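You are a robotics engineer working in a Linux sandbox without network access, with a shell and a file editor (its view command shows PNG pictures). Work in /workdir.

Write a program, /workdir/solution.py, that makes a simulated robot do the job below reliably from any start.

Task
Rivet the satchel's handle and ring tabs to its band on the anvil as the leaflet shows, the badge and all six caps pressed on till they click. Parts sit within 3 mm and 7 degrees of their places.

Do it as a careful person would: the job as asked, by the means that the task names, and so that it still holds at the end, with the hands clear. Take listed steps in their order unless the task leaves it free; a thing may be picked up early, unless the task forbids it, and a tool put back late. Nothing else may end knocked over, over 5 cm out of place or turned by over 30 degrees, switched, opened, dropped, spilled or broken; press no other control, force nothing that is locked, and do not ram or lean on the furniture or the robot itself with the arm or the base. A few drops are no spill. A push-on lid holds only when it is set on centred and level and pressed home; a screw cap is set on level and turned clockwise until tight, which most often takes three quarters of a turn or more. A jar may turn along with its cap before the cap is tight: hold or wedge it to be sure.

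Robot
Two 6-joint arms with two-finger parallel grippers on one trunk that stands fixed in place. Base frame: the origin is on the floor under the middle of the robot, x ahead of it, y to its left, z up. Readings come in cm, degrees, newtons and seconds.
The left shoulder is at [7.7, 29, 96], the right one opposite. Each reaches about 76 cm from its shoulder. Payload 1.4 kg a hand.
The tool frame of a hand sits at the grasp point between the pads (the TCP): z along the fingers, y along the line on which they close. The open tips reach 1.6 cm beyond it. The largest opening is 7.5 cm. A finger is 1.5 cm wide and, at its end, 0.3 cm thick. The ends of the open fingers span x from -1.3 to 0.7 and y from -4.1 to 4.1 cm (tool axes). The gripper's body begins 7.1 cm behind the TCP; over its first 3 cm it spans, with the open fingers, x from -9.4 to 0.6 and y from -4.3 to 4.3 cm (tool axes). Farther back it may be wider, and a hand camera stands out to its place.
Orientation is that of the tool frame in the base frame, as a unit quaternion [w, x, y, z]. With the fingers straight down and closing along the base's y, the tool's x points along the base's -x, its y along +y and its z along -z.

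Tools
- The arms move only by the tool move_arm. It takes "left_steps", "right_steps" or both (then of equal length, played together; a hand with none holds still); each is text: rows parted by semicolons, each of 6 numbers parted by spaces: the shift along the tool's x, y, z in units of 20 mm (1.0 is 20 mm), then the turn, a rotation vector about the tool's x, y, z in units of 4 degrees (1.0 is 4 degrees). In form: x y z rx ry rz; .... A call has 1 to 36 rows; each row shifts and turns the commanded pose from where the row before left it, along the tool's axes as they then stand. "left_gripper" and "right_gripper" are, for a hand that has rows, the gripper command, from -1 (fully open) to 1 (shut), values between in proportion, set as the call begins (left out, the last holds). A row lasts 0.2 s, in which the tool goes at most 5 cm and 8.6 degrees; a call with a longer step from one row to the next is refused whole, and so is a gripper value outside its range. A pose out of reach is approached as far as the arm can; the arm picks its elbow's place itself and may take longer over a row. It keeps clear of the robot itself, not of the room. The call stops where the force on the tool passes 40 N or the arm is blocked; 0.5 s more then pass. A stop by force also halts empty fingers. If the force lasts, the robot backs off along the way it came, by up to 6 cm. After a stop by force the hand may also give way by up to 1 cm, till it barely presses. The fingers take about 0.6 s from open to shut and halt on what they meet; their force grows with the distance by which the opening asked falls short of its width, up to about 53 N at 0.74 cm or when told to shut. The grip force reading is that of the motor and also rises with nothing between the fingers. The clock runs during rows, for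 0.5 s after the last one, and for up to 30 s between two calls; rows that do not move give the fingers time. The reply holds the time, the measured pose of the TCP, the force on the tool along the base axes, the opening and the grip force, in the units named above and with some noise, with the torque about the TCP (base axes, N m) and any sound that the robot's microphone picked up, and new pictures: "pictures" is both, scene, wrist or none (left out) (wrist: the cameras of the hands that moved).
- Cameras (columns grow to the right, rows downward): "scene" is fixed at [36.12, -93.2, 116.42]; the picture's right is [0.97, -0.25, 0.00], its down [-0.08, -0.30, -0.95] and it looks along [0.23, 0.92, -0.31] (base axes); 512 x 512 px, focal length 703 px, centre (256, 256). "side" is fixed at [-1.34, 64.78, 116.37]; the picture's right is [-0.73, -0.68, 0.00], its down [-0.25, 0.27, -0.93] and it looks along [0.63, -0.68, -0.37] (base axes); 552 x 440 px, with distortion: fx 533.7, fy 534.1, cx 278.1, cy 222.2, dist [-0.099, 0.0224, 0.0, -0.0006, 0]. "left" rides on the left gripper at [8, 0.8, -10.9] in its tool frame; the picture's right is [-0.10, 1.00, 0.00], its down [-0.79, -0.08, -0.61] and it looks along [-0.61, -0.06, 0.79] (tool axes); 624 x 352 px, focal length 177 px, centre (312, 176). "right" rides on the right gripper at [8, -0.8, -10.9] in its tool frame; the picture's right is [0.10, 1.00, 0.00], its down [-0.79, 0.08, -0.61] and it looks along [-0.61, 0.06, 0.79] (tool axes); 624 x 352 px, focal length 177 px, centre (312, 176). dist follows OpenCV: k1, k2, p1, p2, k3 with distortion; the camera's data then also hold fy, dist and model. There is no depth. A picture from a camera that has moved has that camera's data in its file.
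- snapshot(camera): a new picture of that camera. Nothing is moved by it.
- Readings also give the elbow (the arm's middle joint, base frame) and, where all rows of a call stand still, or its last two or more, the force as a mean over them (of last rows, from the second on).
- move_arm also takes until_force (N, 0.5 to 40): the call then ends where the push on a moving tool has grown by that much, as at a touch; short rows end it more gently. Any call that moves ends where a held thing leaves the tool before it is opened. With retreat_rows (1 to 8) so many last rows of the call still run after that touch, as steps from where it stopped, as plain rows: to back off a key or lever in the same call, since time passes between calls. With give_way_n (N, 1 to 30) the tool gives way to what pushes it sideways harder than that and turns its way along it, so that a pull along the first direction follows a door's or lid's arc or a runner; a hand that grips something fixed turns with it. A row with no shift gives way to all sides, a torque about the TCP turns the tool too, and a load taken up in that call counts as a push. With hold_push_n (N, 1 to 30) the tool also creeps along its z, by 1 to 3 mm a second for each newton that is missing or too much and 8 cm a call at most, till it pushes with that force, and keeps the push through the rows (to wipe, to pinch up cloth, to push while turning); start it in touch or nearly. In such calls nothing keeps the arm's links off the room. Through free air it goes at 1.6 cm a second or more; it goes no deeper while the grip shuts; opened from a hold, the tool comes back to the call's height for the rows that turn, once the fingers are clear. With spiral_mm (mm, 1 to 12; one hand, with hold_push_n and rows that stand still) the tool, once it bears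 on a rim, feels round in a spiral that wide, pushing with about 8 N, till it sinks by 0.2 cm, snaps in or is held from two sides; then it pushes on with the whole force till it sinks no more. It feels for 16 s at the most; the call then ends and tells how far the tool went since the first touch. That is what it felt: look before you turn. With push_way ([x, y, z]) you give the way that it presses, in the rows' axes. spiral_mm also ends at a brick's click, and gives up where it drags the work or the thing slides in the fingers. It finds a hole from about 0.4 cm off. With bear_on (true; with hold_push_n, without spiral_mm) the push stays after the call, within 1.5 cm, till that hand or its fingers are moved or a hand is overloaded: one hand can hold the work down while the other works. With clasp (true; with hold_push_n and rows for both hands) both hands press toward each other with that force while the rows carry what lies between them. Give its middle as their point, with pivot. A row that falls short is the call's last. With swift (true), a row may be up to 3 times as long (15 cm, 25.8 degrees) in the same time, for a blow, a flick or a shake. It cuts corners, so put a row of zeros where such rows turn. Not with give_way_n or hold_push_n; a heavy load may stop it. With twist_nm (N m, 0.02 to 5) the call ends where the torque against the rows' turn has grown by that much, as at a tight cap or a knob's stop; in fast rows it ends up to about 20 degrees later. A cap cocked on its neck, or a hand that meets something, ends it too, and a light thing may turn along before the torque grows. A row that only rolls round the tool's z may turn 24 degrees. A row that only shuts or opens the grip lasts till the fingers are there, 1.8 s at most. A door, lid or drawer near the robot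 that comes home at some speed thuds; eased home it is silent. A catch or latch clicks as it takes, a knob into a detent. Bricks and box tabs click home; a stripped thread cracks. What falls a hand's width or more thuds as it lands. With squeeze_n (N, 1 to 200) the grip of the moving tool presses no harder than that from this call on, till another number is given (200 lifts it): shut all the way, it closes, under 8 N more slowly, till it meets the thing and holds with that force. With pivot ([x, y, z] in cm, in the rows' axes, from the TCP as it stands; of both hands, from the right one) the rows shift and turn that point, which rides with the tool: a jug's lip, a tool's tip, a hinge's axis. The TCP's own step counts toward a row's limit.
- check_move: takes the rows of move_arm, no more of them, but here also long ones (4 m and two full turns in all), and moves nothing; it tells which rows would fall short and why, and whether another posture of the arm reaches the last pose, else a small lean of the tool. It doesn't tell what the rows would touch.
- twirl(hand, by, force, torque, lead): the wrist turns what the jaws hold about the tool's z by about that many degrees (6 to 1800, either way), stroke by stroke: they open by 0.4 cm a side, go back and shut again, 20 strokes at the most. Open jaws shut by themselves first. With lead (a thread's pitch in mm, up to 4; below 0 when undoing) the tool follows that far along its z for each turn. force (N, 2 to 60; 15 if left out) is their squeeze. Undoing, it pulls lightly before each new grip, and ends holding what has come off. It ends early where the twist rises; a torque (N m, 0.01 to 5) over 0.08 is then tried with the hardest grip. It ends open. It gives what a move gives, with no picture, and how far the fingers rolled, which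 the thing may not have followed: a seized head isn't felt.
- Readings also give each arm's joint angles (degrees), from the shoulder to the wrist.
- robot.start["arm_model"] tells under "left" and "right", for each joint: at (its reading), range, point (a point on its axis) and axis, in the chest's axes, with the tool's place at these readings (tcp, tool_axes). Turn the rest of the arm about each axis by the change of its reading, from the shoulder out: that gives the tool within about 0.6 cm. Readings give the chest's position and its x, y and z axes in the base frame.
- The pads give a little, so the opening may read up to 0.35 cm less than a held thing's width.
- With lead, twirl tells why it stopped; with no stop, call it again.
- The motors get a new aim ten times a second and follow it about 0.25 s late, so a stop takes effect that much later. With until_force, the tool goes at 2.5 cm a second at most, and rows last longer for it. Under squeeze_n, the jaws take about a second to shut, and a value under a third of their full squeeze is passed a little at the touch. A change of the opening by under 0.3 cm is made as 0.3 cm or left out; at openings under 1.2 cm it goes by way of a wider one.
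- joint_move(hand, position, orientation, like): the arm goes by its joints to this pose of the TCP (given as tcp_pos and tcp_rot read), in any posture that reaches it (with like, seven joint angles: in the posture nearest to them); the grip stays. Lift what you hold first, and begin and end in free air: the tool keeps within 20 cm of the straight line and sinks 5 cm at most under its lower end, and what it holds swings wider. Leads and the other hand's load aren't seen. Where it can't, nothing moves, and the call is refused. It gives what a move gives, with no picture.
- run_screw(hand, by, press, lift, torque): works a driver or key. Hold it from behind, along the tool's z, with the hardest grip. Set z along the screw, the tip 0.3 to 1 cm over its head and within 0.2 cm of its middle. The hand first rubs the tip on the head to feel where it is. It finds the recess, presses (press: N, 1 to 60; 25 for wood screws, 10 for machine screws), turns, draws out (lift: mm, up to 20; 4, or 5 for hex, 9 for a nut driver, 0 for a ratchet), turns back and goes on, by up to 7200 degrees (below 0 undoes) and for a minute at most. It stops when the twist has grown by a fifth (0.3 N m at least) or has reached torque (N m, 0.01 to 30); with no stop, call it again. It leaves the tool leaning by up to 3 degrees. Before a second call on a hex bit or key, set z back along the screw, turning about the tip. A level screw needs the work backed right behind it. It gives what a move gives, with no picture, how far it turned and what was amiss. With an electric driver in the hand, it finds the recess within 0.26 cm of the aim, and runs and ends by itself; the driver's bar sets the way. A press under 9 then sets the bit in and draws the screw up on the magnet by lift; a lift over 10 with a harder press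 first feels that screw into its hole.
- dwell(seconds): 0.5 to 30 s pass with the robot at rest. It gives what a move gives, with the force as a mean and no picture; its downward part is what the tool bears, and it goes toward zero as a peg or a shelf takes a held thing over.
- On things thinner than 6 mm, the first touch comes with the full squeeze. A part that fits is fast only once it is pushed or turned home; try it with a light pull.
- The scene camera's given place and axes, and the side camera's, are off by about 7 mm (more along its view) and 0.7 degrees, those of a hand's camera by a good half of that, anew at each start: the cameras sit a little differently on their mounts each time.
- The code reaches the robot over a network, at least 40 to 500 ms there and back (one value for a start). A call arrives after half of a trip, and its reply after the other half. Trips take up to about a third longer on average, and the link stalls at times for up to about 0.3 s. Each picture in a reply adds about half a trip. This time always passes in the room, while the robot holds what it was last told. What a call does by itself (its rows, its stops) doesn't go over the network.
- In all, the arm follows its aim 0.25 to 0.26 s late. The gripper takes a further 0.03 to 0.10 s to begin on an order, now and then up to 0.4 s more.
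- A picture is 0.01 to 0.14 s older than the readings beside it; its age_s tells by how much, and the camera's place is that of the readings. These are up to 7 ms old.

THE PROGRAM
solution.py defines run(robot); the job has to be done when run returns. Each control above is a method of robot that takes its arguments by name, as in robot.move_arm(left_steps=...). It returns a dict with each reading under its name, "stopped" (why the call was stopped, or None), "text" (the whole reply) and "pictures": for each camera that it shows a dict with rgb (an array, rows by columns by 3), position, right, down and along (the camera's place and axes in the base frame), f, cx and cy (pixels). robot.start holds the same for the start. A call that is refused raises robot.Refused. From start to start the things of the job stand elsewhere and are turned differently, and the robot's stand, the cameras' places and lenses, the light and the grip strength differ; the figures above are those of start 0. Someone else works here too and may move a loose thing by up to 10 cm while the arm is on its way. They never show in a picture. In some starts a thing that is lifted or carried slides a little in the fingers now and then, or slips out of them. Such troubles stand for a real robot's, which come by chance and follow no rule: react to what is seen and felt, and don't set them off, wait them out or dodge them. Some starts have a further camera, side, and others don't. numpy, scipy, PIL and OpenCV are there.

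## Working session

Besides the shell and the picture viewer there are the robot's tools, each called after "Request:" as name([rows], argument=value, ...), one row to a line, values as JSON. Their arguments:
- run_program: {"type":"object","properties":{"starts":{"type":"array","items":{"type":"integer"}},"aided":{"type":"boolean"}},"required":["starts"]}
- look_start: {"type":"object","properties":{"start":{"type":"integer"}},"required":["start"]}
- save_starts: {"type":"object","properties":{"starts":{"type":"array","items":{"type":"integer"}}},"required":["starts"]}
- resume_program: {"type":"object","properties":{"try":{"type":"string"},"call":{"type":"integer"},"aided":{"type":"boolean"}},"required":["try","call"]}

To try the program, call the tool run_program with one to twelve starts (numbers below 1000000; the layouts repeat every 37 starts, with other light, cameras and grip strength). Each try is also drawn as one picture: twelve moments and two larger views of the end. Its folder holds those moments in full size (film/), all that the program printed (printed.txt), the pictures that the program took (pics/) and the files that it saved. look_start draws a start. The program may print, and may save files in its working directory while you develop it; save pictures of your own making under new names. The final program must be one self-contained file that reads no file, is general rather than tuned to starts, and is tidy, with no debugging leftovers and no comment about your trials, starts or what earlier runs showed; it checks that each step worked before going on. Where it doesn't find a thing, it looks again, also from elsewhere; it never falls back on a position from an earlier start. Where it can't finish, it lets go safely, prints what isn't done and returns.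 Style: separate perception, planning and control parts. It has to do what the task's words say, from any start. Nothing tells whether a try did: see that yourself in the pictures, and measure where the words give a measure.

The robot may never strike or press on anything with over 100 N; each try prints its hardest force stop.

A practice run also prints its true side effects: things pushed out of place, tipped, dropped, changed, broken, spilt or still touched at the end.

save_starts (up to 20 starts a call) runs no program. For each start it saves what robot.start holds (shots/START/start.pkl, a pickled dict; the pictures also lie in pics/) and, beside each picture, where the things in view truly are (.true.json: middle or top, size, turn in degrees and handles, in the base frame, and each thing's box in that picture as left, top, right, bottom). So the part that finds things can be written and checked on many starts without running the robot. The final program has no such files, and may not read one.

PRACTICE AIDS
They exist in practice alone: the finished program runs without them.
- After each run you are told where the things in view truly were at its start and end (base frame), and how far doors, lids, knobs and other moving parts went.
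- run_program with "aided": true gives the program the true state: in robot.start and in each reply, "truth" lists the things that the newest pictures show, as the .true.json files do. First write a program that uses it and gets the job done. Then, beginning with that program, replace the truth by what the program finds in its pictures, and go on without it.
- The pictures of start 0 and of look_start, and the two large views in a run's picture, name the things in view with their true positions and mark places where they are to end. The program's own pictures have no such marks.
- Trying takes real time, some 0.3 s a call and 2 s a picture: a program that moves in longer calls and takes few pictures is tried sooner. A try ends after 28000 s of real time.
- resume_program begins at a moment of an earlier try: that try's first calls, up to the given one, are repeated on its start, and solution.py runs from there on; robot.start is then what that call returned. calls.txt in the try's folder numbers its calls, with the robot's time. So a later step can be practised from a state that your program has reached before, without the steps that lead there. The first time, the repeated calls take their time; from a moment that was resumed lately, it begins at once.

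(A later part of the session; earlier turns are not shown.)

```bash
cd /workdir; cat src/50_hands.py
```

```text
class Astray(Trouble):
    """Parts are not where, or not what, they were thought to be."""

    def __init__(self, bodies, place):
        super().__init__("a %s is not where it should be" % bodies[0].shape.name)
        self.bodies, self.place = bodies, place


class Hands:
    """Takes parts up and sets them down, with the pictures guiding the arms."""

    SQUEEZE, FIRM_SQUEEZE, TOUCH = 30, 50, 3.6  # the forces of grips and of a dab, in N

    def __init__(self, robot):
        self.arms = {hand: Arm(robot, hand) for hand in ("right", "left")}
        self.arm = self.arms["left"]
        self.scene = self.planner = self.watch = None
        self.held = self.transfer = self.width = None
        self.first_hold = self.hold = None  # the held part's pose in the tool frame: at first, and since it last slid

    @property
    def snaps(self):
        return sum(arm.snaps for arm in self.arms.values())

    def headroom(self):
        """The height above which the way is free, and the corners of the hand and its load."""
        floor = TABLE + 10 if self.scene is None else self.scene.top() + 2
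        load = [apply(self.held.pose, self.held.shape.corners)] if self.held else []
        return floor, np.vstack([gripper(LOOKING).corners, *load])

    def go(self, target, **options):
        self.arm.travel(target, *self.headroom(), **options)

    def park(self):
        self.go(station(self.arm.eye, *PARKED))

    def use(self, eye):
        """Makes this eye's arm the working one, and takes the other out of its way."""
        if self.arm.eye is not eye:
            self.park()
        self.arm = self.arms[eye.hand]
        return self.arm

    def can_go(self, eye, *targets):
        return self.use(eye).can_travel(targets, *self.headroom())

    def first_possible(self, transfers):
        """The first of the transfers that the robot would let its arm make, or None."""
        refused = []
        for transfer in itertools.takewhile(lambda _: len(refused) < 40, itertools.islice(transfers, 400)):
            targets = np.array([transfer.start, transfer.goal]) @ transfer.grasp.fingers
            if all(eye is not transfer.eye or abs(targets - other)[:, :3, :3].max() > 0.2
                   or abs(targets - other).max() > 3 for eye, other in refused):
                if self.can_go(transfer.eye, *targets):
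                    return transfer
                refused.append((transfer.eye, targets))
        return None

    def tour(self):
        """Views of the whole table from well above it."""
        views = []
        for arm in self.arms.values():
            self.use(arm.eye)
            for stop in TOUR:
                self.go(station(arm.eye, *stop), rest=4, opening=7.5, look=True)
                views.append(arm.view())
        return views

    def see(self, trust=1.0):
        view = self.watch.add(self.arm.view())
        self.arm.drift = self.arm.drift + trust * (view.slack - self.arm.drift)
        keep(view, self)  #D
        return view

    def visit(self, target, unsure=(), **options):
        """Goes to the target and has a first look from there."""
        self.go(target, look=True, **options)
        self.watch = Watch(self.scene, unsure)
        return self.see()

    def look_round(self, place, count, unsure=(), along=0 * Z):
        """Up to so many near views of a place, from different sides, or else along a direction."""
        views, self.watch = [], Watch(self.scene, unsure)
        for _ in range(count):
            options = heapq.merge(*(self.planner.view_poses(arm.eye, place, unsure, views, along, 3 * (arm is not self.arm))
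                                    for arm in self.arms.values()), key=lambda option: option[0])
            for _, eye, target in itertools.islice(options, 30):
                with contextlib.suppress(FellShort):
                    if self.can_go(eye, target):
                        self.go(target, opening=LOOKING, look=True)
                        views.append(self.see())
                        break
        return views

    def approach(self, body, transfer):
        """Brings the open fingers round a part."""
        arm, grasp = self.use(transfer.eye), transfer.grasp
        body.pose = transfer.start

        def above(height):
            return shifted(body.pose @ grasp.fingers, height * Z)

        def gap():
            return clearance(gripper(round(grasp.opening, 1)), above(0), self.scene.standing(body))

        planned_gap = gap()
        views = [self.visit(above(3), [body], opening=grasp.opening)]
        refind(body, views, self.scene.bodies())
        print(' seen', twist_between(transfer.start, body.pose), body.fits, TR(arm, body))  #D
        if belies(views[0], body, self.scene.bodies(), 7 if body.shape.radius < 5 else -1):
            raise Astray([body], transfer.start[:3, 3])
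        arm.reach(above(2), 1)
        arm.reach(above(1.2), 0.6, look=True)
        views.append(self.see())
        refine(body, views, self.scene.bodies(), (2, 1.5))
        if gap() < min(0.05, planned_gap - 0.08):
            print('NO ROOM', gap(), planned_gap)  #D
            raise Astray([body], transfer.start[:3, 3])
        arm.reach(above(0.5), 0.5)
        arm.reach(above(0), 0.4)
        miss = arm.settle(above(0), 0.12)
        print(' at grasp err', twist_between(above(0), arm.fingers), arm.force)  #D
        if miss > 0.5:
            raise Astray([body], body.place)
        if body.shape is POST and grasp.width < 1 and arm.force[2] > 4 and gap() > 0.35:  # down on the table, so too low
            arm.reach(shifted(arm.fingers, 0.7 * Z))
            print(' raised', twist_between(above(0), arm.fingers), arm.force)  #D

    def pick(self, body, transfer):
        self.approach(body, transfer)
        self.shut_on(body, transfer.grasp)
        self.transfer = transfer
        self.arm.lift(2.5)
        self.check_grip()

    def swivel(self, body, transfer):
        """Turns a part that is fast at its origin until it is turned as the transfer's goal is."""
        self.approach(body, transfer)
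        arm, start = self.arm, body.pose
        turn = twist_between(start, transfer.goal)[5]
        arm.grip(0, self.SQUEEZE)
        print('  swivel', turn, arm.opening)  #D
        fingers = inverse(start) @ arm.fingers
        for share in (0.5, 1):
            arm.reach(start @ pose(turn=share * turn * Z) @ fingers, rest=3)
            print('  turned', twist_between(start @ fingers, arm.fingers), arm.force, TR(arm, body))  #D
        arm.grip(transfer.grasp.opening)

    def shut_on(self, body, grasp):
        """Shuts the fingers on a part and finds how it sits between them."""
        arm = self.arm
        squeeze = self.FIRM_SQUEEZE if body.shape is HANDLE else self.SQUEEZE
        arm.grip(0, squeeze, look=True)
        if body.shape is POST and arm.opening > grasp.width + 0.3:  # on the head instead of the shaft
            print(' shut on head', arm.opening)  #D
            arm.grip(grasp.opening)
            arm.lift(0.7)
            arm.grip(0, squeeze, look=True)
        print(' shut w %.2f of %.2f' % (arm.opening, grasp.width), said(arm))  #D
        view, stood = self.see(), body.pose
        held = inverse(view.fingers) @ stood
        body.pose, body.holder = shifted(held, -apply(held, grasp.point_in_part)[1] * Y), arm.eye
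        track_shutting(body, view, self.scene.bodies())
        print('  in hand', twist_between(held, body.pose), 'w', self.arm.opening, terr(self.arm, body, view))  #D
        least = 1.02 if body.shape is CAP and tilt_of(stood) < 35 else 0.75 * grasp.width - 0.1  # a cap is wider than high
        if not least < arm.opening < grasp.width + 0.3 or belies(view, body, self.scene.bodies(), 40):
            body.pose, body.holder = stood, None
            arm.grip(grasp.opening)
            raise Astray([body], body.place)
        if body in self.scene.loose:
            body.berth = stood
        self.held, self.first_hold, self.hold, self.width = body, body.pose, body.pose, arm.opening

    def check_grip(self):
        """Makes sure that the part is still between the fingers."""
        if self.arm.opening < 0.5 * self.width:
            body, self.held = self.held, None
            print('LOST', body.shape.name, self.arm.opening, self.arm.fingers[:3, 3], said(self.arm), TR(self.arm, body))  #D
            raise Astray([body], self.arm.fingers[:3, 3])

    def check_hold(self, view):
        """Finds how the part sits between the fingers now."""
        self.check_grip()
        body = self.held
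        body.pose = self.hold
        track(body, view, self.scene.bodies(), self.first_hold)
        print('  in hand', body.fits, twist_between(self.hold, body.pose), 'w', self.arm.opening, terr(self.arm, body, view))  #D
        if norm(apply(body.pose, body.shape.outermost) - apply(self.hold, body.shape.outermost)).max() > 0.15:
            self.hold = body.pose

    def carrying(self, goal):
        """The pose of the fingers that brings the held part to the goal."""
        body, transfer = self.held, self.transfer
        fingers = goal @ inverse(body.pose)
        if body.shape in ROUND:
            spin = turn_of(transfer.goal @ transfer.grasp.fingers @ inverse(fingers)) @ goal[:3, 2]
            fingers = goal @ pose(turn=spin * Z) @ inverse(body.pose)
        return fingers

    def carry(self, aside=0 * Z):
        """Brings the held part to well above its goal."""
        self.check_hold(self.visit(self.carrying(shifted(self.transfer.goal, 3 * Z + aside))))

    def come_down(self, goal, height):
        """Brings the held part down to this height over goal() in short steps, learning the arm's lag."""
        for step, extra in enumerate((1.0, 0.6, 0.3, 0.0)):
            self.arm.reach(self.carrying(shifted(goal(), (height + extra) * Z)), max(1 / (step + 1), 0.4), look=step == 2)
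            if step == 2:
                self.check_hold(self.see())

    def dab(self, goal, gain, sink=0.0):
        """Sets the held part down lightly at the goal, or as much lower as it may sink, and learns
        this share of the miss; tells whether the part came to rest there. A post or cap hides its
        place, so only the other parts are looked at."""
        arm, target, look = self.arm, self.carrying(goal), self.held.shape not in ROUND
        bearing = apply(goal, self.transfer.grasp.point_in_part * (self.held.shape.radius > 5))
        smooth = arm.touch(shifted(target, -sink * Z), bearing, self.TOUCH - 4.5 * sink, 0.3 + sink, look=look)
        self.check_grip()
        miss = twist_between(target, arm.fingers)
        arm.allow_for(gain * miss * smooth)
        if not smooth:
            print('   KICK', said(arm))  #D
            return False
        if look:
            self.watch = Watch(self.scene)
            self.check_hold(self.see(0.5))
        print('   dab', miss[:3], 'seen', twist_between(goal, (VV[-1] if look else arm).fingers @ self.held.pose), 'h %.2f' % self.height(), arm.force.round(1), *said(arm))  #D
        return norm(miss[:2]) < 0.6

    def seen_pose(self):
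        """The pose of the held part in the latest picture."""
        return outer_frame(self.watch.views[-1], self.held)

    def height(self):
        """How high the held part is by the joints' readings alone, which tell small changes best."""
        return apply(self.arm.eye.fingers(self.arm.joints), self.hold[:3, 3])[2]

    def count_level(self, level):
        """Counts the held part as slid along the line of sight until it is at this height; a picture
        tells least how far off it is."""
        fingers, body = self.arm.fingers, self.held
        rise = level - apply(fingers, body.place)[2]
        ray = unit(apply(fingers, body.place) - (fingers @ inverse(self.arm.eye.grip))[:3, 3])
        shift = ray * np.clip(rise, -0.6, 0.6) * ray[2] / (ray[2] ** 2 + 0.17)
        self.hold = body.pose = shifted(body.pose, (*shift[:2], rise) @ fingers[:3, :3])
        print('   levelled', shift, terr(self.arm, self.held, VV[-1]))  #D

    def offsets(self, goal, points):
        """How far these points of the held part are from their places at the goal."""
        return apply(self.arm.fingers @ self.held.pose, points) - apply(goal, points)

    def feel_round(self, entry, ends, sink, has_entered, tried):
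        """Dabs round entry() some times, and notes where; tells whether the held part has entered."""
        for attempt in range(8):
            if not self.dab(shifted(entry(), likeliest(tried)), max(0.25, 0.6 / (1 + 0.5 * attempt)), sink):
                break
            if has_entered():
                print('  DABS', self.held.shape.name, self.arm.hand, self.offsets(entry(), ends)[0], len(tried) + 1)  #D
                return True
            tried.append(max(self.offsets(entry(), ends), key=norm))
            print('    tried', tried[-1])  #D
        self.arm.back_off()
        return False

    def thread(self, entry, ends):
        """Feels for the posts' tips at entry() until these ends of the held part are well over them."""
        def has_entered():
            print('    ends', self.offsets(entry(), ends).ravel())  #D
            if ends.any() and norm(twist_between(self.first_hold, self.hold)[3:]) > 12:
                raise Trouble("the %s has turned between the fingers" % self.held.shape.name)
            return self.offsets(entry(), ends)[:, 2].max() < -0.25

        tried = []
        for _ in range(4):
            self.come_down(entry, 0.4)
            if self.feel_round(entry, ends, 0.45, has_entered, tried):
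                return
        raise Trouble("the %s does not go over its posts" % self.held.shape.name)

    def insert(self, entry, ends, depth, enough):
        """Feels for entry(), a hole of this depth, until the held part sinks by enough. If the hole
        is shallow or is not found at once, a dab beside it tells how high the part stands when it has missed."""
        def has_entered():
            misses.append(self.height())
            aside = norm((self.seen_pose() - entry())[:2, 3]) if self.held.shape is BADGE else 0
            return enough < np.median(misses[:-1]) - misses[-1] < 2 * depth and aside < 0.13

        place, shallow = entry()[:3, 3], depth < 0.3
        outward = unit((place - self.arm.kinematics.base) * [1, 1, 0])
        beside = (0.45 if shallow else 0.35) * outward * (1 if outward @ (self.scene.anvil.place - place) > 0.5 else -1)
        # A post comes down a little beyond where it is seen, the more so the more the hand is tilted.
        beyond = (0.06 * outward + 0.17 * self.arm.fingers[:3, 2] * [1, 1, 0]) * (self.held.shape is POST)
        tried = []
        for probing in (shallow, True, True, True):
            self.come_down(lambda: shifted(entry(), beside * probing), 0.4)
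            if probing and not self.dab(shifted(entry(), beside), 0.6):
                self.arm.back_off()
                continue
            if shallow:
                self.count_level(place[2])
            level = self.offsets(entry(), ends)[:, 2].mean()
            tried = [offset for offset in tried if offset[2] > level - enough]
            misses = [self.height() - (0 if probing else level + 0.13)]
            if self.feel_round(lambda: shifted(entry(), -beyond), ends, depth + 0.05, has_entered, tried):
                return
        raise Trouble("the %s does not go into its place" % self.held.shape.name)

    def press_held(self):
        """Presses the held part on where it stands."""
        arm = self.arm
        target = arm.fingers
        snapped = arm.press(target, apply(target, self.held.place), 0.5)
        print('  SNAPHELD', self.held.shape.name, snapped, round(arm.last_force), 'tilt %.0f' % angle_between(target[:3, 2], -Z), 'r %.0f' % norm((target[:3, 3] - arm.kinematics.base)[:2]), 'w', arm.opening, twist_between(target, arm.fingers))  #D
        if not snapped and arm.opening > 0.5 * self.width:
            self.planner.strong_reach[arm.eye] -= 4
            raise Trouble("the %s does not snap on" % self.held.shape.name)

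    def let_go(self):
        arm, body = self.arm, self.held
        body.pose, body.holder, self.held = arm.fingers @ body.pose, None, None
        arm.reach(shifted(arm.fingers, 0.25 * Z))  # friction holds the hand still; it only stops leaning
        arm.grip(self.width + 0.9)
        arm.lift(3)

    def set_down(self):
        """Lets the held part go at its goal, where that needs no fitting."""
        body, goal = self.held, self.transfer.goal
        self.come_down(lambda: goal, 0.1)
        self.arm.settle(self.carrying(shifted(goal, 0.05 * Z)), 0.4, 0.06, 4)
        self.let_go()
        body.pose = levelled(body.pose, goal)

    def press_home(self, body):
        """Presses on a part with the fingertips; tells whether it has snapped."""
        push = self.first_possible(self.planner.pushes(body))
        if push is None:
            raise Trouble("no hand gets at the %s" % body.shape.name)
        arm = self.arm
        print('PUSH', plan_text(body, push), 'r %.0f' % norm((body.place - arm.kinematics.base)[:2]))  #D

        def above(height):
            return shifted(push.goal @ push.grasp.fingers, body.place - push.goal[:3, 3] + height * Z)

        self.visit(above(2.5), opening=0.35, squeeze_n=200)
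        for step, height in enumerate((1.6, 1.1, 0.7)):
            arm.reach(above(height), 1 / (step + 1), look=step == 1)
            if step == 1:
                self.see()
        top = body.place + body.shape.corners[:, 2].max() * Z
        for _ in range(6):
            arm.touch(above(0), top, self.TOUCH)
            error = twist_between(above(0), arm.fingers)
            print('   on top', error[:3], arm.force, arm.opening)  #D
            if norm(error[:2]) < 0.15:
                break
            arm.allow_for(0.5 * error)
        if norm(error[:3]) > 0.45 or arm.opening > 0.8:
            raise Trouble("the fingertips do not get onto the %s" % body.shape.name)
        snapped = arm.press(shifted(above(0), error[:3]), top, 0.35)
        print('  SNAP', body.shape.name, snapped, round(arm.last_force))  #D
        arm.lift(2.5)
        return snapped
```

```bash
cd /workdir; cat src/60_job.py
```

```text
# =============================================================================================
# The job
# =============================================================================================

POST_TIP = POST_LENGTH - DIMPLE_DEPTH  # above the anvil's top

# How far a part sinks unforced when it has found its place, and how much of that proves it.
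SINKINGS = {POST: (DIMPLE_DEPTH, 0.11), BADGE: (0.16, 0.07), CAP: (0.4, 0.2)}


class Unreachable(Trouble):
    """No hand gets at a part."""


class Hopeless(Exception):
    """The job cannot be finished."""


class Job:
    """Fills the slots in the leaflet's order, and checks each step before the next."""

    PATIENCE, TIME_LIMIT = 14, 8000  # tries and recoveries for one step; seconds for them all

    def __init__(self, robot):
        self.hands = Hands(robot)
        self.snaps = 0  # how many had been heard when the last step was done
        self.steps = leaflet_steps()
        self.slots = [slot for step in self.steps for slot in step]
        self.scene = self.planner = None

    # ---- Knowing where the parts are

    def survey(self):
        views = self.hands.tour()
        self.scene = self.hands.scene = read_scene(views)
        self.planner = self.hands.planner = Planner(self.scene, [arm.eye for arm in self.hands.arms.values()])
        for place in self.planner.sweep_places():
            views += self.hands.look_round(self.planner.lookout(place), 2)
        self.scene.hints = []
        self.take_stock(views)
        recalibrate(self.scene, views)
        dump(dict(sc=self.scene, V=views), 'survey.pkl'); stock(self)  #D
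        self.search(self.scene.anvil.place)

    def take_stock(self, views):
        """Looks in the views for all the missing parts, and closely at the doubtful ones."""
        plan = Plan(views, self.scene.bench, [self.scene.anvil, *self.scene.placed])
        find_missing_parts(self.scene, plan)
        for _ in range(3):
            find_missing_rivets(self.scene, plan)
            if not self.scene.doubtful():
                break
            for body in self.scene.doubtful():
                self.examine(body)

    def search(self, place):
        """Looks for the missing parts, first round a place and then farther off, until all are found."""
        scene = self.scene
        places = [place, *sorted(self.planner.sweep_places(), key=lambda other: norm(other - place))]
        views, visited = [], []
        while places and len(visited) < 12 and not scene.complete():
            hints = [hint for hint in scene.hints if all(norm((hint - spot)[:2]) > 4 for spot in visited)]
            visited.append(hints[0] if hints else places.pop(0))
            views += self.hands.look_round(self.planner.lookout(visited[-1]), 3)
            if views:
                self.take_stock(views)
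        if not scene.complete():
            self.take_stock(views + self.hands.tour())
        for body in sorted(scene.ghosts, key=scene.ghosts.get, reverse=True):
            if scene.ghosts[body] > 0.5 and scene.missing(body.shape):
                scene.loose.append(body)
        scene.hints, scene.ghosts = [], {}
        stock(self)  #D

    def examine(self, body):
        """Looks closely at a loose small part, to be sure what it is and how it lies; tells whether it is there."""
        blockers, supports = self.scene.standing(body), self.scene.supports()
        views = self.hands.look_round(body.middle, 3, [body])
        score, found = reidentify(body, views, blockers, supports) if views else (min(body.certainty, 1), body)
        if score > 0.4 and found.shape is CAP and 35 < tilt_of(found.pose) < 140 and all(
                bore_shows(view, found) < 0.4 for view in views):
            views += self.hands.look_round(found.middle, 1, [body], found.pose[:3, 2])
            score, found = reidentify(found, views, blockers, supports)
        print('EXAMINED', describe((min(body.certainty, 9), body)), '->', describe((score, found)), len(views), TR(self.hands.arm, found), 'call', self.hands.arm.robot.n)  #D
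        self.scene.forget(body)
        score *= not doubles(found, blockers)
        if score > 0.7:
            self.scene.loose.append(found)
        else:
            self.scene.ghosts.update({body: 0, found: score})
        return score > 0.7

    # ---- Moving the parts

    def relay(self, body, transfers):
        """Moves a part to another place on the table."""
        transfer = self.hands.first_possible(transfers)
        if transfer is None:
            raise Unreachable("no hand gets at a %s" % body.shape.name)
        print('RELAY', plan_text(body, transfer), 'tilt %.0f -> %.0f' % (tilt_of(body.pose), tilt_of(transfer.goal)))  #D
        self.hands.pick(body, transfer)
        self.release_slot(body)
        self.deposit()

    def deposit(self):
        """Sets the held part down at its goal on the table, and sees how it has come to rest."""
        body = self.hands.held
        self.hands.carry()
        self.hands.set_down()
        if body.shape in SMALL and not self.examine(body):
            self.search(body.place)

    def put_away(self):
        """Lays the held part aside."""
        hands, transfer = self.hands, self.hands.transfer
        hands.check_grip()
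        self.release_slot(hands.held)
        options = self.planner.returns(hands.held, transfer.start, [transfer.grasp])
        transfer.goal = transfer.start
        hands.transfer = hands.first_possible(option for option in options if option.eye is transfer.eye) or transfer
        self.deposit()

    def release_slot(self, body):
        """Counts a part as loose."""
        self.scene.forget(body)
        self.scene.loose.append(body)
        body.sunk = -np.inf
        for slot in self.slots:
            if slot.part is body:
                slot.part, slot.done = None, False

    def shift(self, body, attempt=0):
        """Stands a fallen part up, or moves an upright one to where it gets to its slots more easily."""
        goals = [goal for slot in self.slots if slot.shape is body.shape and not slot.done for goal in slot.goals(self.scene)]
        fallen = tilt_of(body.pose) > 35
        self.relay(body, self.planner.rightings(body, 5 + 8 * attempt) if fallen else self.planner.stopovers(body, goals))

    def free(self, body, attempt):
        """Shifts a part or, if no hand gets at it, the nearest other one that may be in the way."""
        gaps = {other: norm(apply(other.pose, other.shape.edges) - body.place).min()
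                for other in self.scene.loose if other.shape in (*ROUND, *TALL) and other is not body}
        for each in [body, *sorted((other for other in gaps if gaps[other] < 7), key=gaps.get)]:
            with contextlib.suppress(Unreachable):
                return self.shift(each, attempt)
        raise Trouble("no hand gets at a %s" % body.shape.name)

    def make_way(self):
        """Moves the parts that are in the way or would be hard to get at later, as far as that can be done now."""
        passed = []
        for _ in range(36):
            body = next((body for body in self.scene.loose if body.shape in (*TALL, *ROUND) and body not in passed), None)
            if body is None:
                return
            passed.append(body)
            earlier = itertools.takewhile(lambda slot: slot.shape is not body.shape, self.slots)
            walls = [Body(slot.shape, slot.goals(self.scene)[0]) for slot in earlier if slot.shape in (BAND, *TALL)]
            if self.planner.needs_moving(body, walls):
                with contextlib.suppress(Unreachable):
                    self.shift(body)

    def take_for(self, slot):
        """Takes up the part that suits the slot best, after moving it about if need be."""
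        goals = slot.goals(self.scene)
        for attempt in range(7):
            parts = [slot.part] if slot.part else [body for body in self.scene.loose if body.shape is slot.shape]
            upright = [body for body in parts if tilt_of(body.pose) <= 35]
            if not parts:
                self.search(self.scene.anvil.place)
                if all(body.shape is not slot.shape for body in self.scene.loose):
                    break
            elif not upright:
                self.free(parts[0], attempt)
            else:
                costs = self.planner.outlook(slot.shape, [body.pose for body in upright], goals)
                upright = [upright[k] for k in np.argsort(costs)[:3]]
                options = heapq.merge(*(self.planner.deliveries(body, goals) for body in upright), key=lambda t: t.cost)
                transfer = self.hands.first_possible(options)
                cost = transfer.cost - transfer.crowding if transfer else np.inf
                if cost > (30 if slot.shape is BADGE else 9):
                    stopover = next(self.planner.stopovers(upright[0], goals), None)
                    if transfer is None or attempt < 2 and stopover and stopover.cost + 4 < cost:
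                        self.free(upright[0], attempt)
                        continue
                body = next(body for body in upright if body.pose is transfer.start)
                print('PLAN', str(slot)[4:25], plan_text(body, transfer))  #D
                self.hands.pick(body, transfer)
                return self.release_slot(body)
        raise Trouble("no %s can be taken up" % slot.shape.name)

    def fit(self, slot):
        """Puts the held part in its slot and lets it go."""
        hands, body = self.hands, self.hands.held

        def above(height):
            return lambda: shifted(slot.home(self.scene, hands.transfer.goal), height * Z)

        hands.carry(self.planner.beside_posts(body, hands.transfer.goal) if slot.shape in (STRIP, BAND) else 0 * Z)
        if slot.shape in SINKINGS:
            depth, enough = SINKINGS[slot.shape]
            hands.insert(above(depth), slot.ends, depth, enough)
            if slot.shape is CAP:
                hands.press_held()
        else:
            hands.thread(above(POST_TIP - slot.height), slot.ends)
            lowest = above({STRIP: 0.6, BAND: 0.4}.get(slot.shape, 0.1))()
            if slot.shape is not TAB or hands.offsets(lowest, slot.ends)[:, 2].max() > 0.3:  # a tab drags its post along
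                hands.arm.reach(hands.carrying(lowest))
        hands.let_go()
        self.scene.loose.remove(body)
        self.scene.placed.append(body)
        slot.part, body.sunk = body, POST_HEAD if body.shape is POST else -np.inf

    # ---- Checking

    def look_at(self, slots):
        """Near views of the parts of neighbouring slots, or of both ends of a long one."""
        middle = np.mean([slot.along for slot in slots])
        places = [(middle, 3)] if slots[0].shape.radius < 5 else [(-9.6, 2), (9.6, 2)]
        views = [view for along, count in places for view in self.hands.look_round(
            self.scene.on_anvil(along, slots[0].height + 0.5)[:3, 3], count, [slot.part for slot in slots])]
        if not views:
            raise Trouble("%s cannot be looked at" % slots[0])
        return views

    def inspect(self, slots, views):
        """Returns those of the slots whose parts do not sit well."""
        homes = [slot.home(self.scene, slot.part.pose) for slot in slots]
        for slot, home in zip(slots, homes):
            slot.part.pose = home
        askew, lost = [], []
        for slot, home in zip(slots, homes):
            there = measure(slot.part, home, views, self.scene.bodies())
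            print(' RESULT', str(slot)[4:25], 'q %.2f' % slot.part.match, twist_between(home, slot.part.pose), TR(self.hands.arm, slot.part), 'call', self.hands.arm.robot.n)  #D
            if not there:
                lost.append(slot.part)
            elif sits_well(slot.part, home, slot.ends):
                measure_level(slot.part, home, views, self.scene.bodies())
            else:
                askew.append(slot)
        if lost:
            raise Astray(lost, homes[0][:3, 3])
        return askew

    def posts_stand(self, slot, views):
        """Whether all the posts show through the holes of this slot's part."""
        posts = [anchor.part for anchor in slot.anchors]
        for post in posts:
            measure_level(post, post.pose, views, self.scene.bodies())
        print(' POSTS', [gleams(post, views) for post in posts])  #D
        return all(gleams(post, views) for post in posts)

    def band_stays(self):
        """Whether the band, with all that is on it, is still on the anvil."""
        slot = next(slot for slot in self.slots if slot.shape is BAND)
        view = Watch(self.scene).add(self.hands.arm.view())
        return not belies(view, slot.part, self.scene.bodies(), 40) or measure(
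            Body(BAND, slot.part.pose), slot.part.pose, self.look_at([slot]), self.scene.bodies(slot.part))

    # ---- The steps

    def fill_slots(self, slots):
        for slot in slots:
            self.take_for(slot)
            self.fit(slot)

    def check(self, slots):
        """Tells whether the parts of a step are right; mends those that are not."""
        first = slots[0]
        if first.proud and self.hands.snaps > self.snaps:
            return True
        views = self.look_at(slots)
        askew = self.inspect(slots, views)
        if first.shape is STRIP and (askew or not self.posts_stand(first, views)):
            self.relay(first.part, self.planner.returns(first.part, first.part.pose, grasps_of(STRIP)))
            raise Trouble("the strip does not go over the posts")
        if first.proud and not askew and not self.hands.press_home(first.part):
            askew = slots
        self.fill_slots(askew)
        return not askew

    def try_step(self, slots):
        if slots is self.steps[0] or slots[0].shape in (STRIP, HANDLE):
            self.make_way()
        self.fill_slots([slot for slot in slots if slot.part is None])
        if self.check(slots):
            if slots[0].proud and not self.band_stays():
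                for slot in self.slots:
                    slot.done = False
                raise Hopeless("the band has come off the anvil")
            self.snaps = self.hands.snaps
            for slot in slots:
                slot.done = True
                if slot.proud:
                    slot.part.pose = shifted(slot.home(self.scene, slot.part.pose), -slot.proud * Z)
            print('STEP DONE', slots[0], 'call', self.hands.arm.robot.n, 'real %.0f' % (_time.time() - T0))  #D

    def straighten(self, slot):
        """Turns a riveted ring tab back into line if it has been pushed round; tells whether it is in line."""
        tab, home = slot.part, slot.home(self.scene, slot.part.pose)
        for attempt in range(5):
            with contextlib.suppress(Trouble):
                self.hands.arm.lift(3)
                turn = measure_swivel(tab, home, self.look_at([slot]), self.scene.bodies())
                print(' SWIVEL', str(slot)[4:25], 'q %.2f' % tab.match, twist_between(home, tab.pose), TR(self.hands.arm, tab), 'call', self.hands.arm.robot.n)  #D
                if turn < YAW_LEEWAY + 0.5 * attempt:
                    return True
                pinches = (each for each in self.planner.deliveries(tab, [home]) if each.grasp.width < 1)
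                transfer = attempt < 4 and turn < np.inf and self.hands.first_possible(pinches)
                if transfer:
                    print('PLAN swivel', plan_text(tab, transfer))  #D
                    self.hands.swivel(tab, transfer)
        return False

    def recover(self, trouble):
        """Frees the hand, finds what has gone astray, and has the top layer on the anvil checked again."""
        print('TROUBLE', trouble, 'call', self.hands.arm.robot.n)  #D
        self.planner.mishaps.append(self.hands.arm.fingers)
        self.hands.arm.lift(3)
        if isinstance(trouble, Astray):
            for body in trouble.bodies:
                self.release_slot(body)
                self.scene.forget(body)
        if self.hands.held:
            self.put_away()
        if not self.snaps:
            covers = [slot for slot in self.slots if slot.shape in (STRIP, BAND) and slot.part]
            for slot in covers[-1:] or self.slots:
                slot.done = False
        if isinstance(trouble, Astray):
            self.search(trouble.place)

    def begin(self):
        """Surveys the table, and anew if that is cut short."""
        for _ in range(2):
            with contextlib.suppress(Trouble):
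                return self.survey()
            print('SURVEY AGAIN')  #D
            self.hands.arm.lift(3)
        return self.survey()

    def work(self):
        self.begin()
        trouble, setbacks = None, collections.Counter()
        while not all(slot.done for slot in self.slots):
            step = next(step for step in self.steps if not all(slot.done for slot in step))
            try:
                if trouble:
                    self.recover(trouble)
                else:
                    self.try_step(step)
                trouble = None
            except Trouble as new:
                trouble = new
            setbacks[step[0]] += not step[0].done
            if not step[0].done and (setbacks[step[0]] > self.PATIENCE or self.hands.arm.reply["time_s"] > self.TIME_LIMIT):
                raise Hopeless(trouble or "%s does not stay in its place" % step[0])
        for slot in self.slots:
            if slot.shape is TAB:
                DEV_TURN(self, slot)  #D
                slot.done = self.straighten(slot)

    def leave(self):
        """Lets go of what is held and takes the hands away."""
        for _ in range(3):
            with contextlib.suppress(Trouble):
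                self.hands.arm.lift(3)
                if self.hands.held:
                    self.put_away()
                return self.hands.park()


def run(robot):
    robot = Recorder(robot)  #D
    job = Job(robot)
    try:
        job.work()
    except (Trouble, Hopeless) as trouble:
        print("Stopped: %s." % trouble)
    except Exception: print(_tb.format_exc())  #D
    dump(dict(job=job), 'end.pkl')  #D
    job.leave()
    for slot in job.slots:
        if not slot.done:
            print("Not done: %s." % slot)
```

```bash
cd /workdir; cat src/40_arm.py
```

```text
# =============================================================================================
# Control
# =============================================================================================


class FellShort(Trouble):
    """The robot has not let an arm get to where it was sent."""


class Arm:
    """Moves one arm. Targets are true poses of the fingers; aims are poses as the motors read them."""

    COMPLIANCE = np.array([0.65, 0.65, 0.67, 4.9, 4.7, 4.7])  # degrees per N m
    BACKLASH = np.array([0.11, 0, 0, 0, 0, 0])  # of the joints that no weight holds to one side
    MOST_LAG = 10.8  # an arm whose shoulder trails its aim by much more is stopped as blocked
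    PRESSES = (20, 25, 29, 33, 37)  # in N

    def __init__(self, robot, hand):
        self.robot, self.hand = robot, hand
        self.eye = Eye(hand, robot.start)
        self.kinematics = self.eye.kinematics
        self.drift = np.zeros(6)  # the slack of the joints in the latest picture
        self.joints = self.kinematics.joints(read_tool(robot.start, hand))
        self.snaps = 0
        self.note(robot.start)
        self.aim = self.kinematics.tool(self.joints)
        self.lead = np.eye(4)  # from the aim, as it is counted here, to what the motors are really told

    def note(self, reply):
        self.reply = reply
        motors = self.kinematics.joints(read_tool(reply, self.hand))
        self.eye.lash = np.clip(self.joints - motors, -self.BACKLASH, self.BACKLASH)
        self.joints = motors + self.eye.lash
        self.opening = reply[self.hand + "_grip_width"]
        self.force = np.array(reply.get(self.hand + "_mean force", reply[self.hand + "_ft_force"]))
        self.snaps += any(line.startswith("heard") and ("snap" in line or "click" in line)
                          for line in reply.get("text", "").splitlines())

    @property
    def fingers(self):
        return self.eye.fingers(self.joints + self.drift)

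    def command(self, target):
        """The aim at which an arm without friction would have its fingers at the target."""
        return self.kinematics.tool(self.eye.joints_for(target) - self.drift)

    def row(self, aim):
        """The row that takes the aim there, rounded as the robot rounds it."""
        step = inverse(self.aim) @ aim
        shift, turn = step[:3, 3].round(2), turn_of(step).round(2)
        if max(norm(shift), norm(turn)) < 0.025:
            return "0 0 0 0 0 0"
        self.aim = self.aim @ pose(shift, turn)
        return " ".join("%g" % value for value in np.r_[shift / 2, turn / 4])

    def play(self, aims, rest=2, opening=None, look=False, **options):
        """Plays the aims, one a row, and rests for some rows; tells whether all were played."""
        aims = [*aims, *[aims[-1] if aims else self.aim] * rest]
        if opening is not None:
            options[self.hand + "_gripper"] = float(np.clip(1 - opening / 3.75, -1, 1))
        for first in range(0, len(aims), 36):
            if look and first + 36 >= len(aims):
                options["pictures"] = "wrist"
            start = self.aim
            options[self.hand + "_steps"] = ";".join(self.row(aim) for aim in aims[first:first + 36])
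            try:
                self.note(self.robot.move_arm(**options))
            except self.robot.Refused as refusal:
                self.aim = start
                raise Trouble("a move was refused: %s" % refusal)
            if self.reply["stopped"] or "out of reach" in self.reply["text"]:
                self.aim = self.kinematics.tool(self.joints)
                if self.reply["stopped"]:  # the motors are now told just this pose
                    self.aim = inverse(self.lead) @ self.aim
                return False
        return True

    def recount(self, twist):
        """Counts the aim as lying elsewhere by this twist, so that later moves end less far by it."""
        aim = nudged(self.aim, twist)
        self.lead, self.aim = self.lead @ self.aim @ inverse(aim), aim

    def follow(self, gain):
        """Counts the aim as being nearer to where the arm is, so that later moves make up for its lag."""
        self.recount(gain * twist_between(self.aim, self.kinematics.tool(self.joints)))

    def line(self, start, end, pace=1.0):
        """Aims that lead from start to end in a straight line; pace is in cm a row."""
        twist = twist_between(start, end)
        count = int(max(norm(twist[:3]) / pace, norm(twist[3:]) / 7.5)) + 1
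        return [nudged(start, twist * (k + 1) / count) for k in range(count)]

    def raised(self, aim, floor, corners):
        """The aim lifted until these corners of the tool frame are above the floor, drawn in if
        that is out of reach, and kept off the trunk."""
        lowest = apply(self.eye.fingers(self.kinematics.joints(aim)), corners)[:, 2].min()
        aim = shifted(aim, max(floor - lowest, 0) * Z)
        inward = unit((self.kinematics.base - aim[:3, 3]) * [1, 1, 0])
        for _ in range(40):
            if self.kinematics.joints(aim)[2] < 30:
                aim = shifted(aim, 0.25 * inward)
            elif self.kinematics.trunk_gap(aim) < 2:
                aim = shifted(aim, (0.25, 0, 0.15))
            else:
                break
        return aim

    def route(self, start, end, floor, corners):
        """Aims that lead up, across with all joints turning evenly, and down."""
        twist = twist_between(start, end)
        if norm(twist[:2]) < 1.5 and norm(twist[3:]) < 8:
            return self.line(start, end)
        first, last = self.kinematics.joints(start), self.kinematics.joints(end)
        count = int(max(norm(twist[:3]) / 3, norm(twist[3:]) / 6, abs(last - first).max() / 6)) + 2
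        across = [self.raised(self.kinematics.tool(joints), floor, corners) for joints in np.linspace(first, last, count)]
        aims = self.line(start, across[0], 2.0) + across[:1]
        for aim in across[1:] + across[-1:]:
            aims += self.line(aims[-1], aim, 4.5)
        return aims + self.line(aims[-1], end, 1.5)

    def travel(self, target, floor, corners, **options):
        """Goes to the target by way of the floor; the fingers open or shut only once they are up there."""
        up = self.raised(self.aim, floor, corners)
        if abs(options.get("opening", self.opening) - self.opening) > 0.5 and up[2, 3] > self.aim[2, 3] + 1:
            self.play(self.line(self.aim, up, 2.0), rest=0)
        if not self.play(self.route(self.aim, self.command(target), floor, corners), **options):
            print('TRAVEL', said(self))  #D
            raise (Trouble if self.reply["stopped"] else FellShort)("the %s arm was stopped on its way" % self.hand)

    def can_travel(self, targets, floor, corners):
        """Whether the robot would let the arm travel to these targets, one after the other."""
        start, rows = self.aim, []
        for target in targets:
            aims = self.route(self.aim, self.command(target), floor, corners)
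            samples = np.linspace(0, len(aims) - 1, 36 // len(targets)).round().astype(int)
            rows += [self.row(aims[k]) for k in np.unique(samples)]
        self.aim = start
        text = self.robot.check_move(**{self.hand + "_steps": ";".join(rows)})["text"]
        if "short" in text: print('  refused', self.hand, text[:150])  #D
        return "short" not in text

    def reach(self, target, gain=0.0, pace=0.5, **options):
        """Goes straight to the target, making up for this share of the present lag."""
        self.follow(gain)
        return self.play(self.line(self.aim, self.command(target), pace), **options)

    def settle(self, target, across, height=0.08, tries=8):
        """Shifts about until the fingertips are near their place at the target, or meet something;
        returns how far they are from there."""
        for attempt in range(tries + 1):
            error = apply(self.fingers, FINGER_END * Z) - apply(target, FINGER_END * Z)
            slack = 1 + 0.1 * attempt
            near = norm(error[:2]) < across * slack and abs(error[2]) < height * slack
            if near or attempt == tries or norm(self.force) > 7:
                return norm(error)
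            self.reach(target, 0.5)

    def lift(self, height):
        """Goes up, and also forward if the trunk is in the way."""
        if not self.play(self.line(self.aim, shifted(self.aim, height * Z), 0.5)) and "body" in self.reply["text"]:
            self.play(self.line(self.aim, shifted(self.aim, (5, 0, height)), 0.5))

    def back_off(self):
        """Takes the fingers off what they lean on. The aim goes too high at first, as friction holds them back."""
        up = shifted(self.aim, 4 * Z)
        self.play([*self.line(self.aim, up, 0.8), *self.line(up, shifted(up, -1.5 * Z), 0.5)])

    def grip(self, opening, squeeze=200, **options):
        """Shuts or opens the fingers and gives them time."""
        self.play([], rest=8 if opening == 0 else 4, opening=opening, squeeze_n=squeeze, **options)

    def pushing(self, target, point, force):
        """The aim at which the fingers stay at the target while they push down on a point."""
        joints = self.eye.joints_for(target) - self.drift
        _, axes, pivots = self.kinematics.chain(joints)
        torques = np.cross(axes, point - self.eye.errors[16:] - pivots) @ (-0.01 * force * Z)
        return self.kinematics.tool(joints + self.COMPLIANCE * torques)

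    def touch(self, target, point, force, clear=0.3, **options):
        """Hops onto the target and leans lightly on a point there. The aim hops much higher than
        the fingers do, as friction holds them back both ways. Tells whether that went smoothly."""
        top, above, down = (self.command(shifted(target, height * Z)) for height in (clear + 1.1, clear, 0))
        rise = shifted(self.aim, max(top[2, 3] - self.aim[2, 3], 0) * Z)
        return self.play([*self.line(self.aim, rise, 0.8), *self.line(rise, top, 0.5), *self.line(top, above, 0.6),
                          *self.line(above, down, 0.2), *self.line(down, self.pushing(target, point, force), 0.3)],
                         **options)

    def strength(self, target, point):
        """The hardest push on a point that keeps the shoulder's lag within its limit."""
        idle, loaded = (self.kinematics.joints(self.lead @ self.pushing(target, point, force))[1] for force in (0, 20))
        return 20 * (self.joints[1] + self.MOST_LAG - idle) / (loaded - idle)

    def press(self, target, point, leeway):
        """Presses on a point, harder each time and at last for longer, until something snaps or the
        fingers have moved by the leeway; tells whether it has snapped."""
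        snaps, most = self.snaps, min(self.strength(target, point), self.PRESSES[-1])
        for force in (*(each for each in self.PRESSES if each < most), most):
            aims, held = [self.aim], (force - 2, force) * 3 * int(force == most)
            for each in (*np.arange(3, min(force, 20), 3), force, force, *held, force / 2, force / 4, 2):
                aims += self.line(aims[-1], self.pushing(target, point, each), 3.5)
            self.play(aims[1:], squeeze_n=200)
            print('   press %d' % force, self.fingers[:3, 3] - target[:3, 3], self.force, 'most %.1f' % most, len(aims), said(self))  #D
            if self.snaps > snaps or self.reply["stopped"] or norm((self.fingers - target)[:3, 3]) > leeway:
                break
        self.last_force = force  #D
        return self.snaps > snaps

    def allow_for(self, error):
        """Makes later moves end less far by this twist, as far as it is level and small."""
        limits = np.array([0.2, 0.2, 0, 0, 0, 0.6])
        self.recount(np.clip(error, -limits, limits))

    def view(self):
        if self.hand not in self.reply["pictures"]:
            self.play([], rest=1, look=True)
        return View(self.eye, self.reply)
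```

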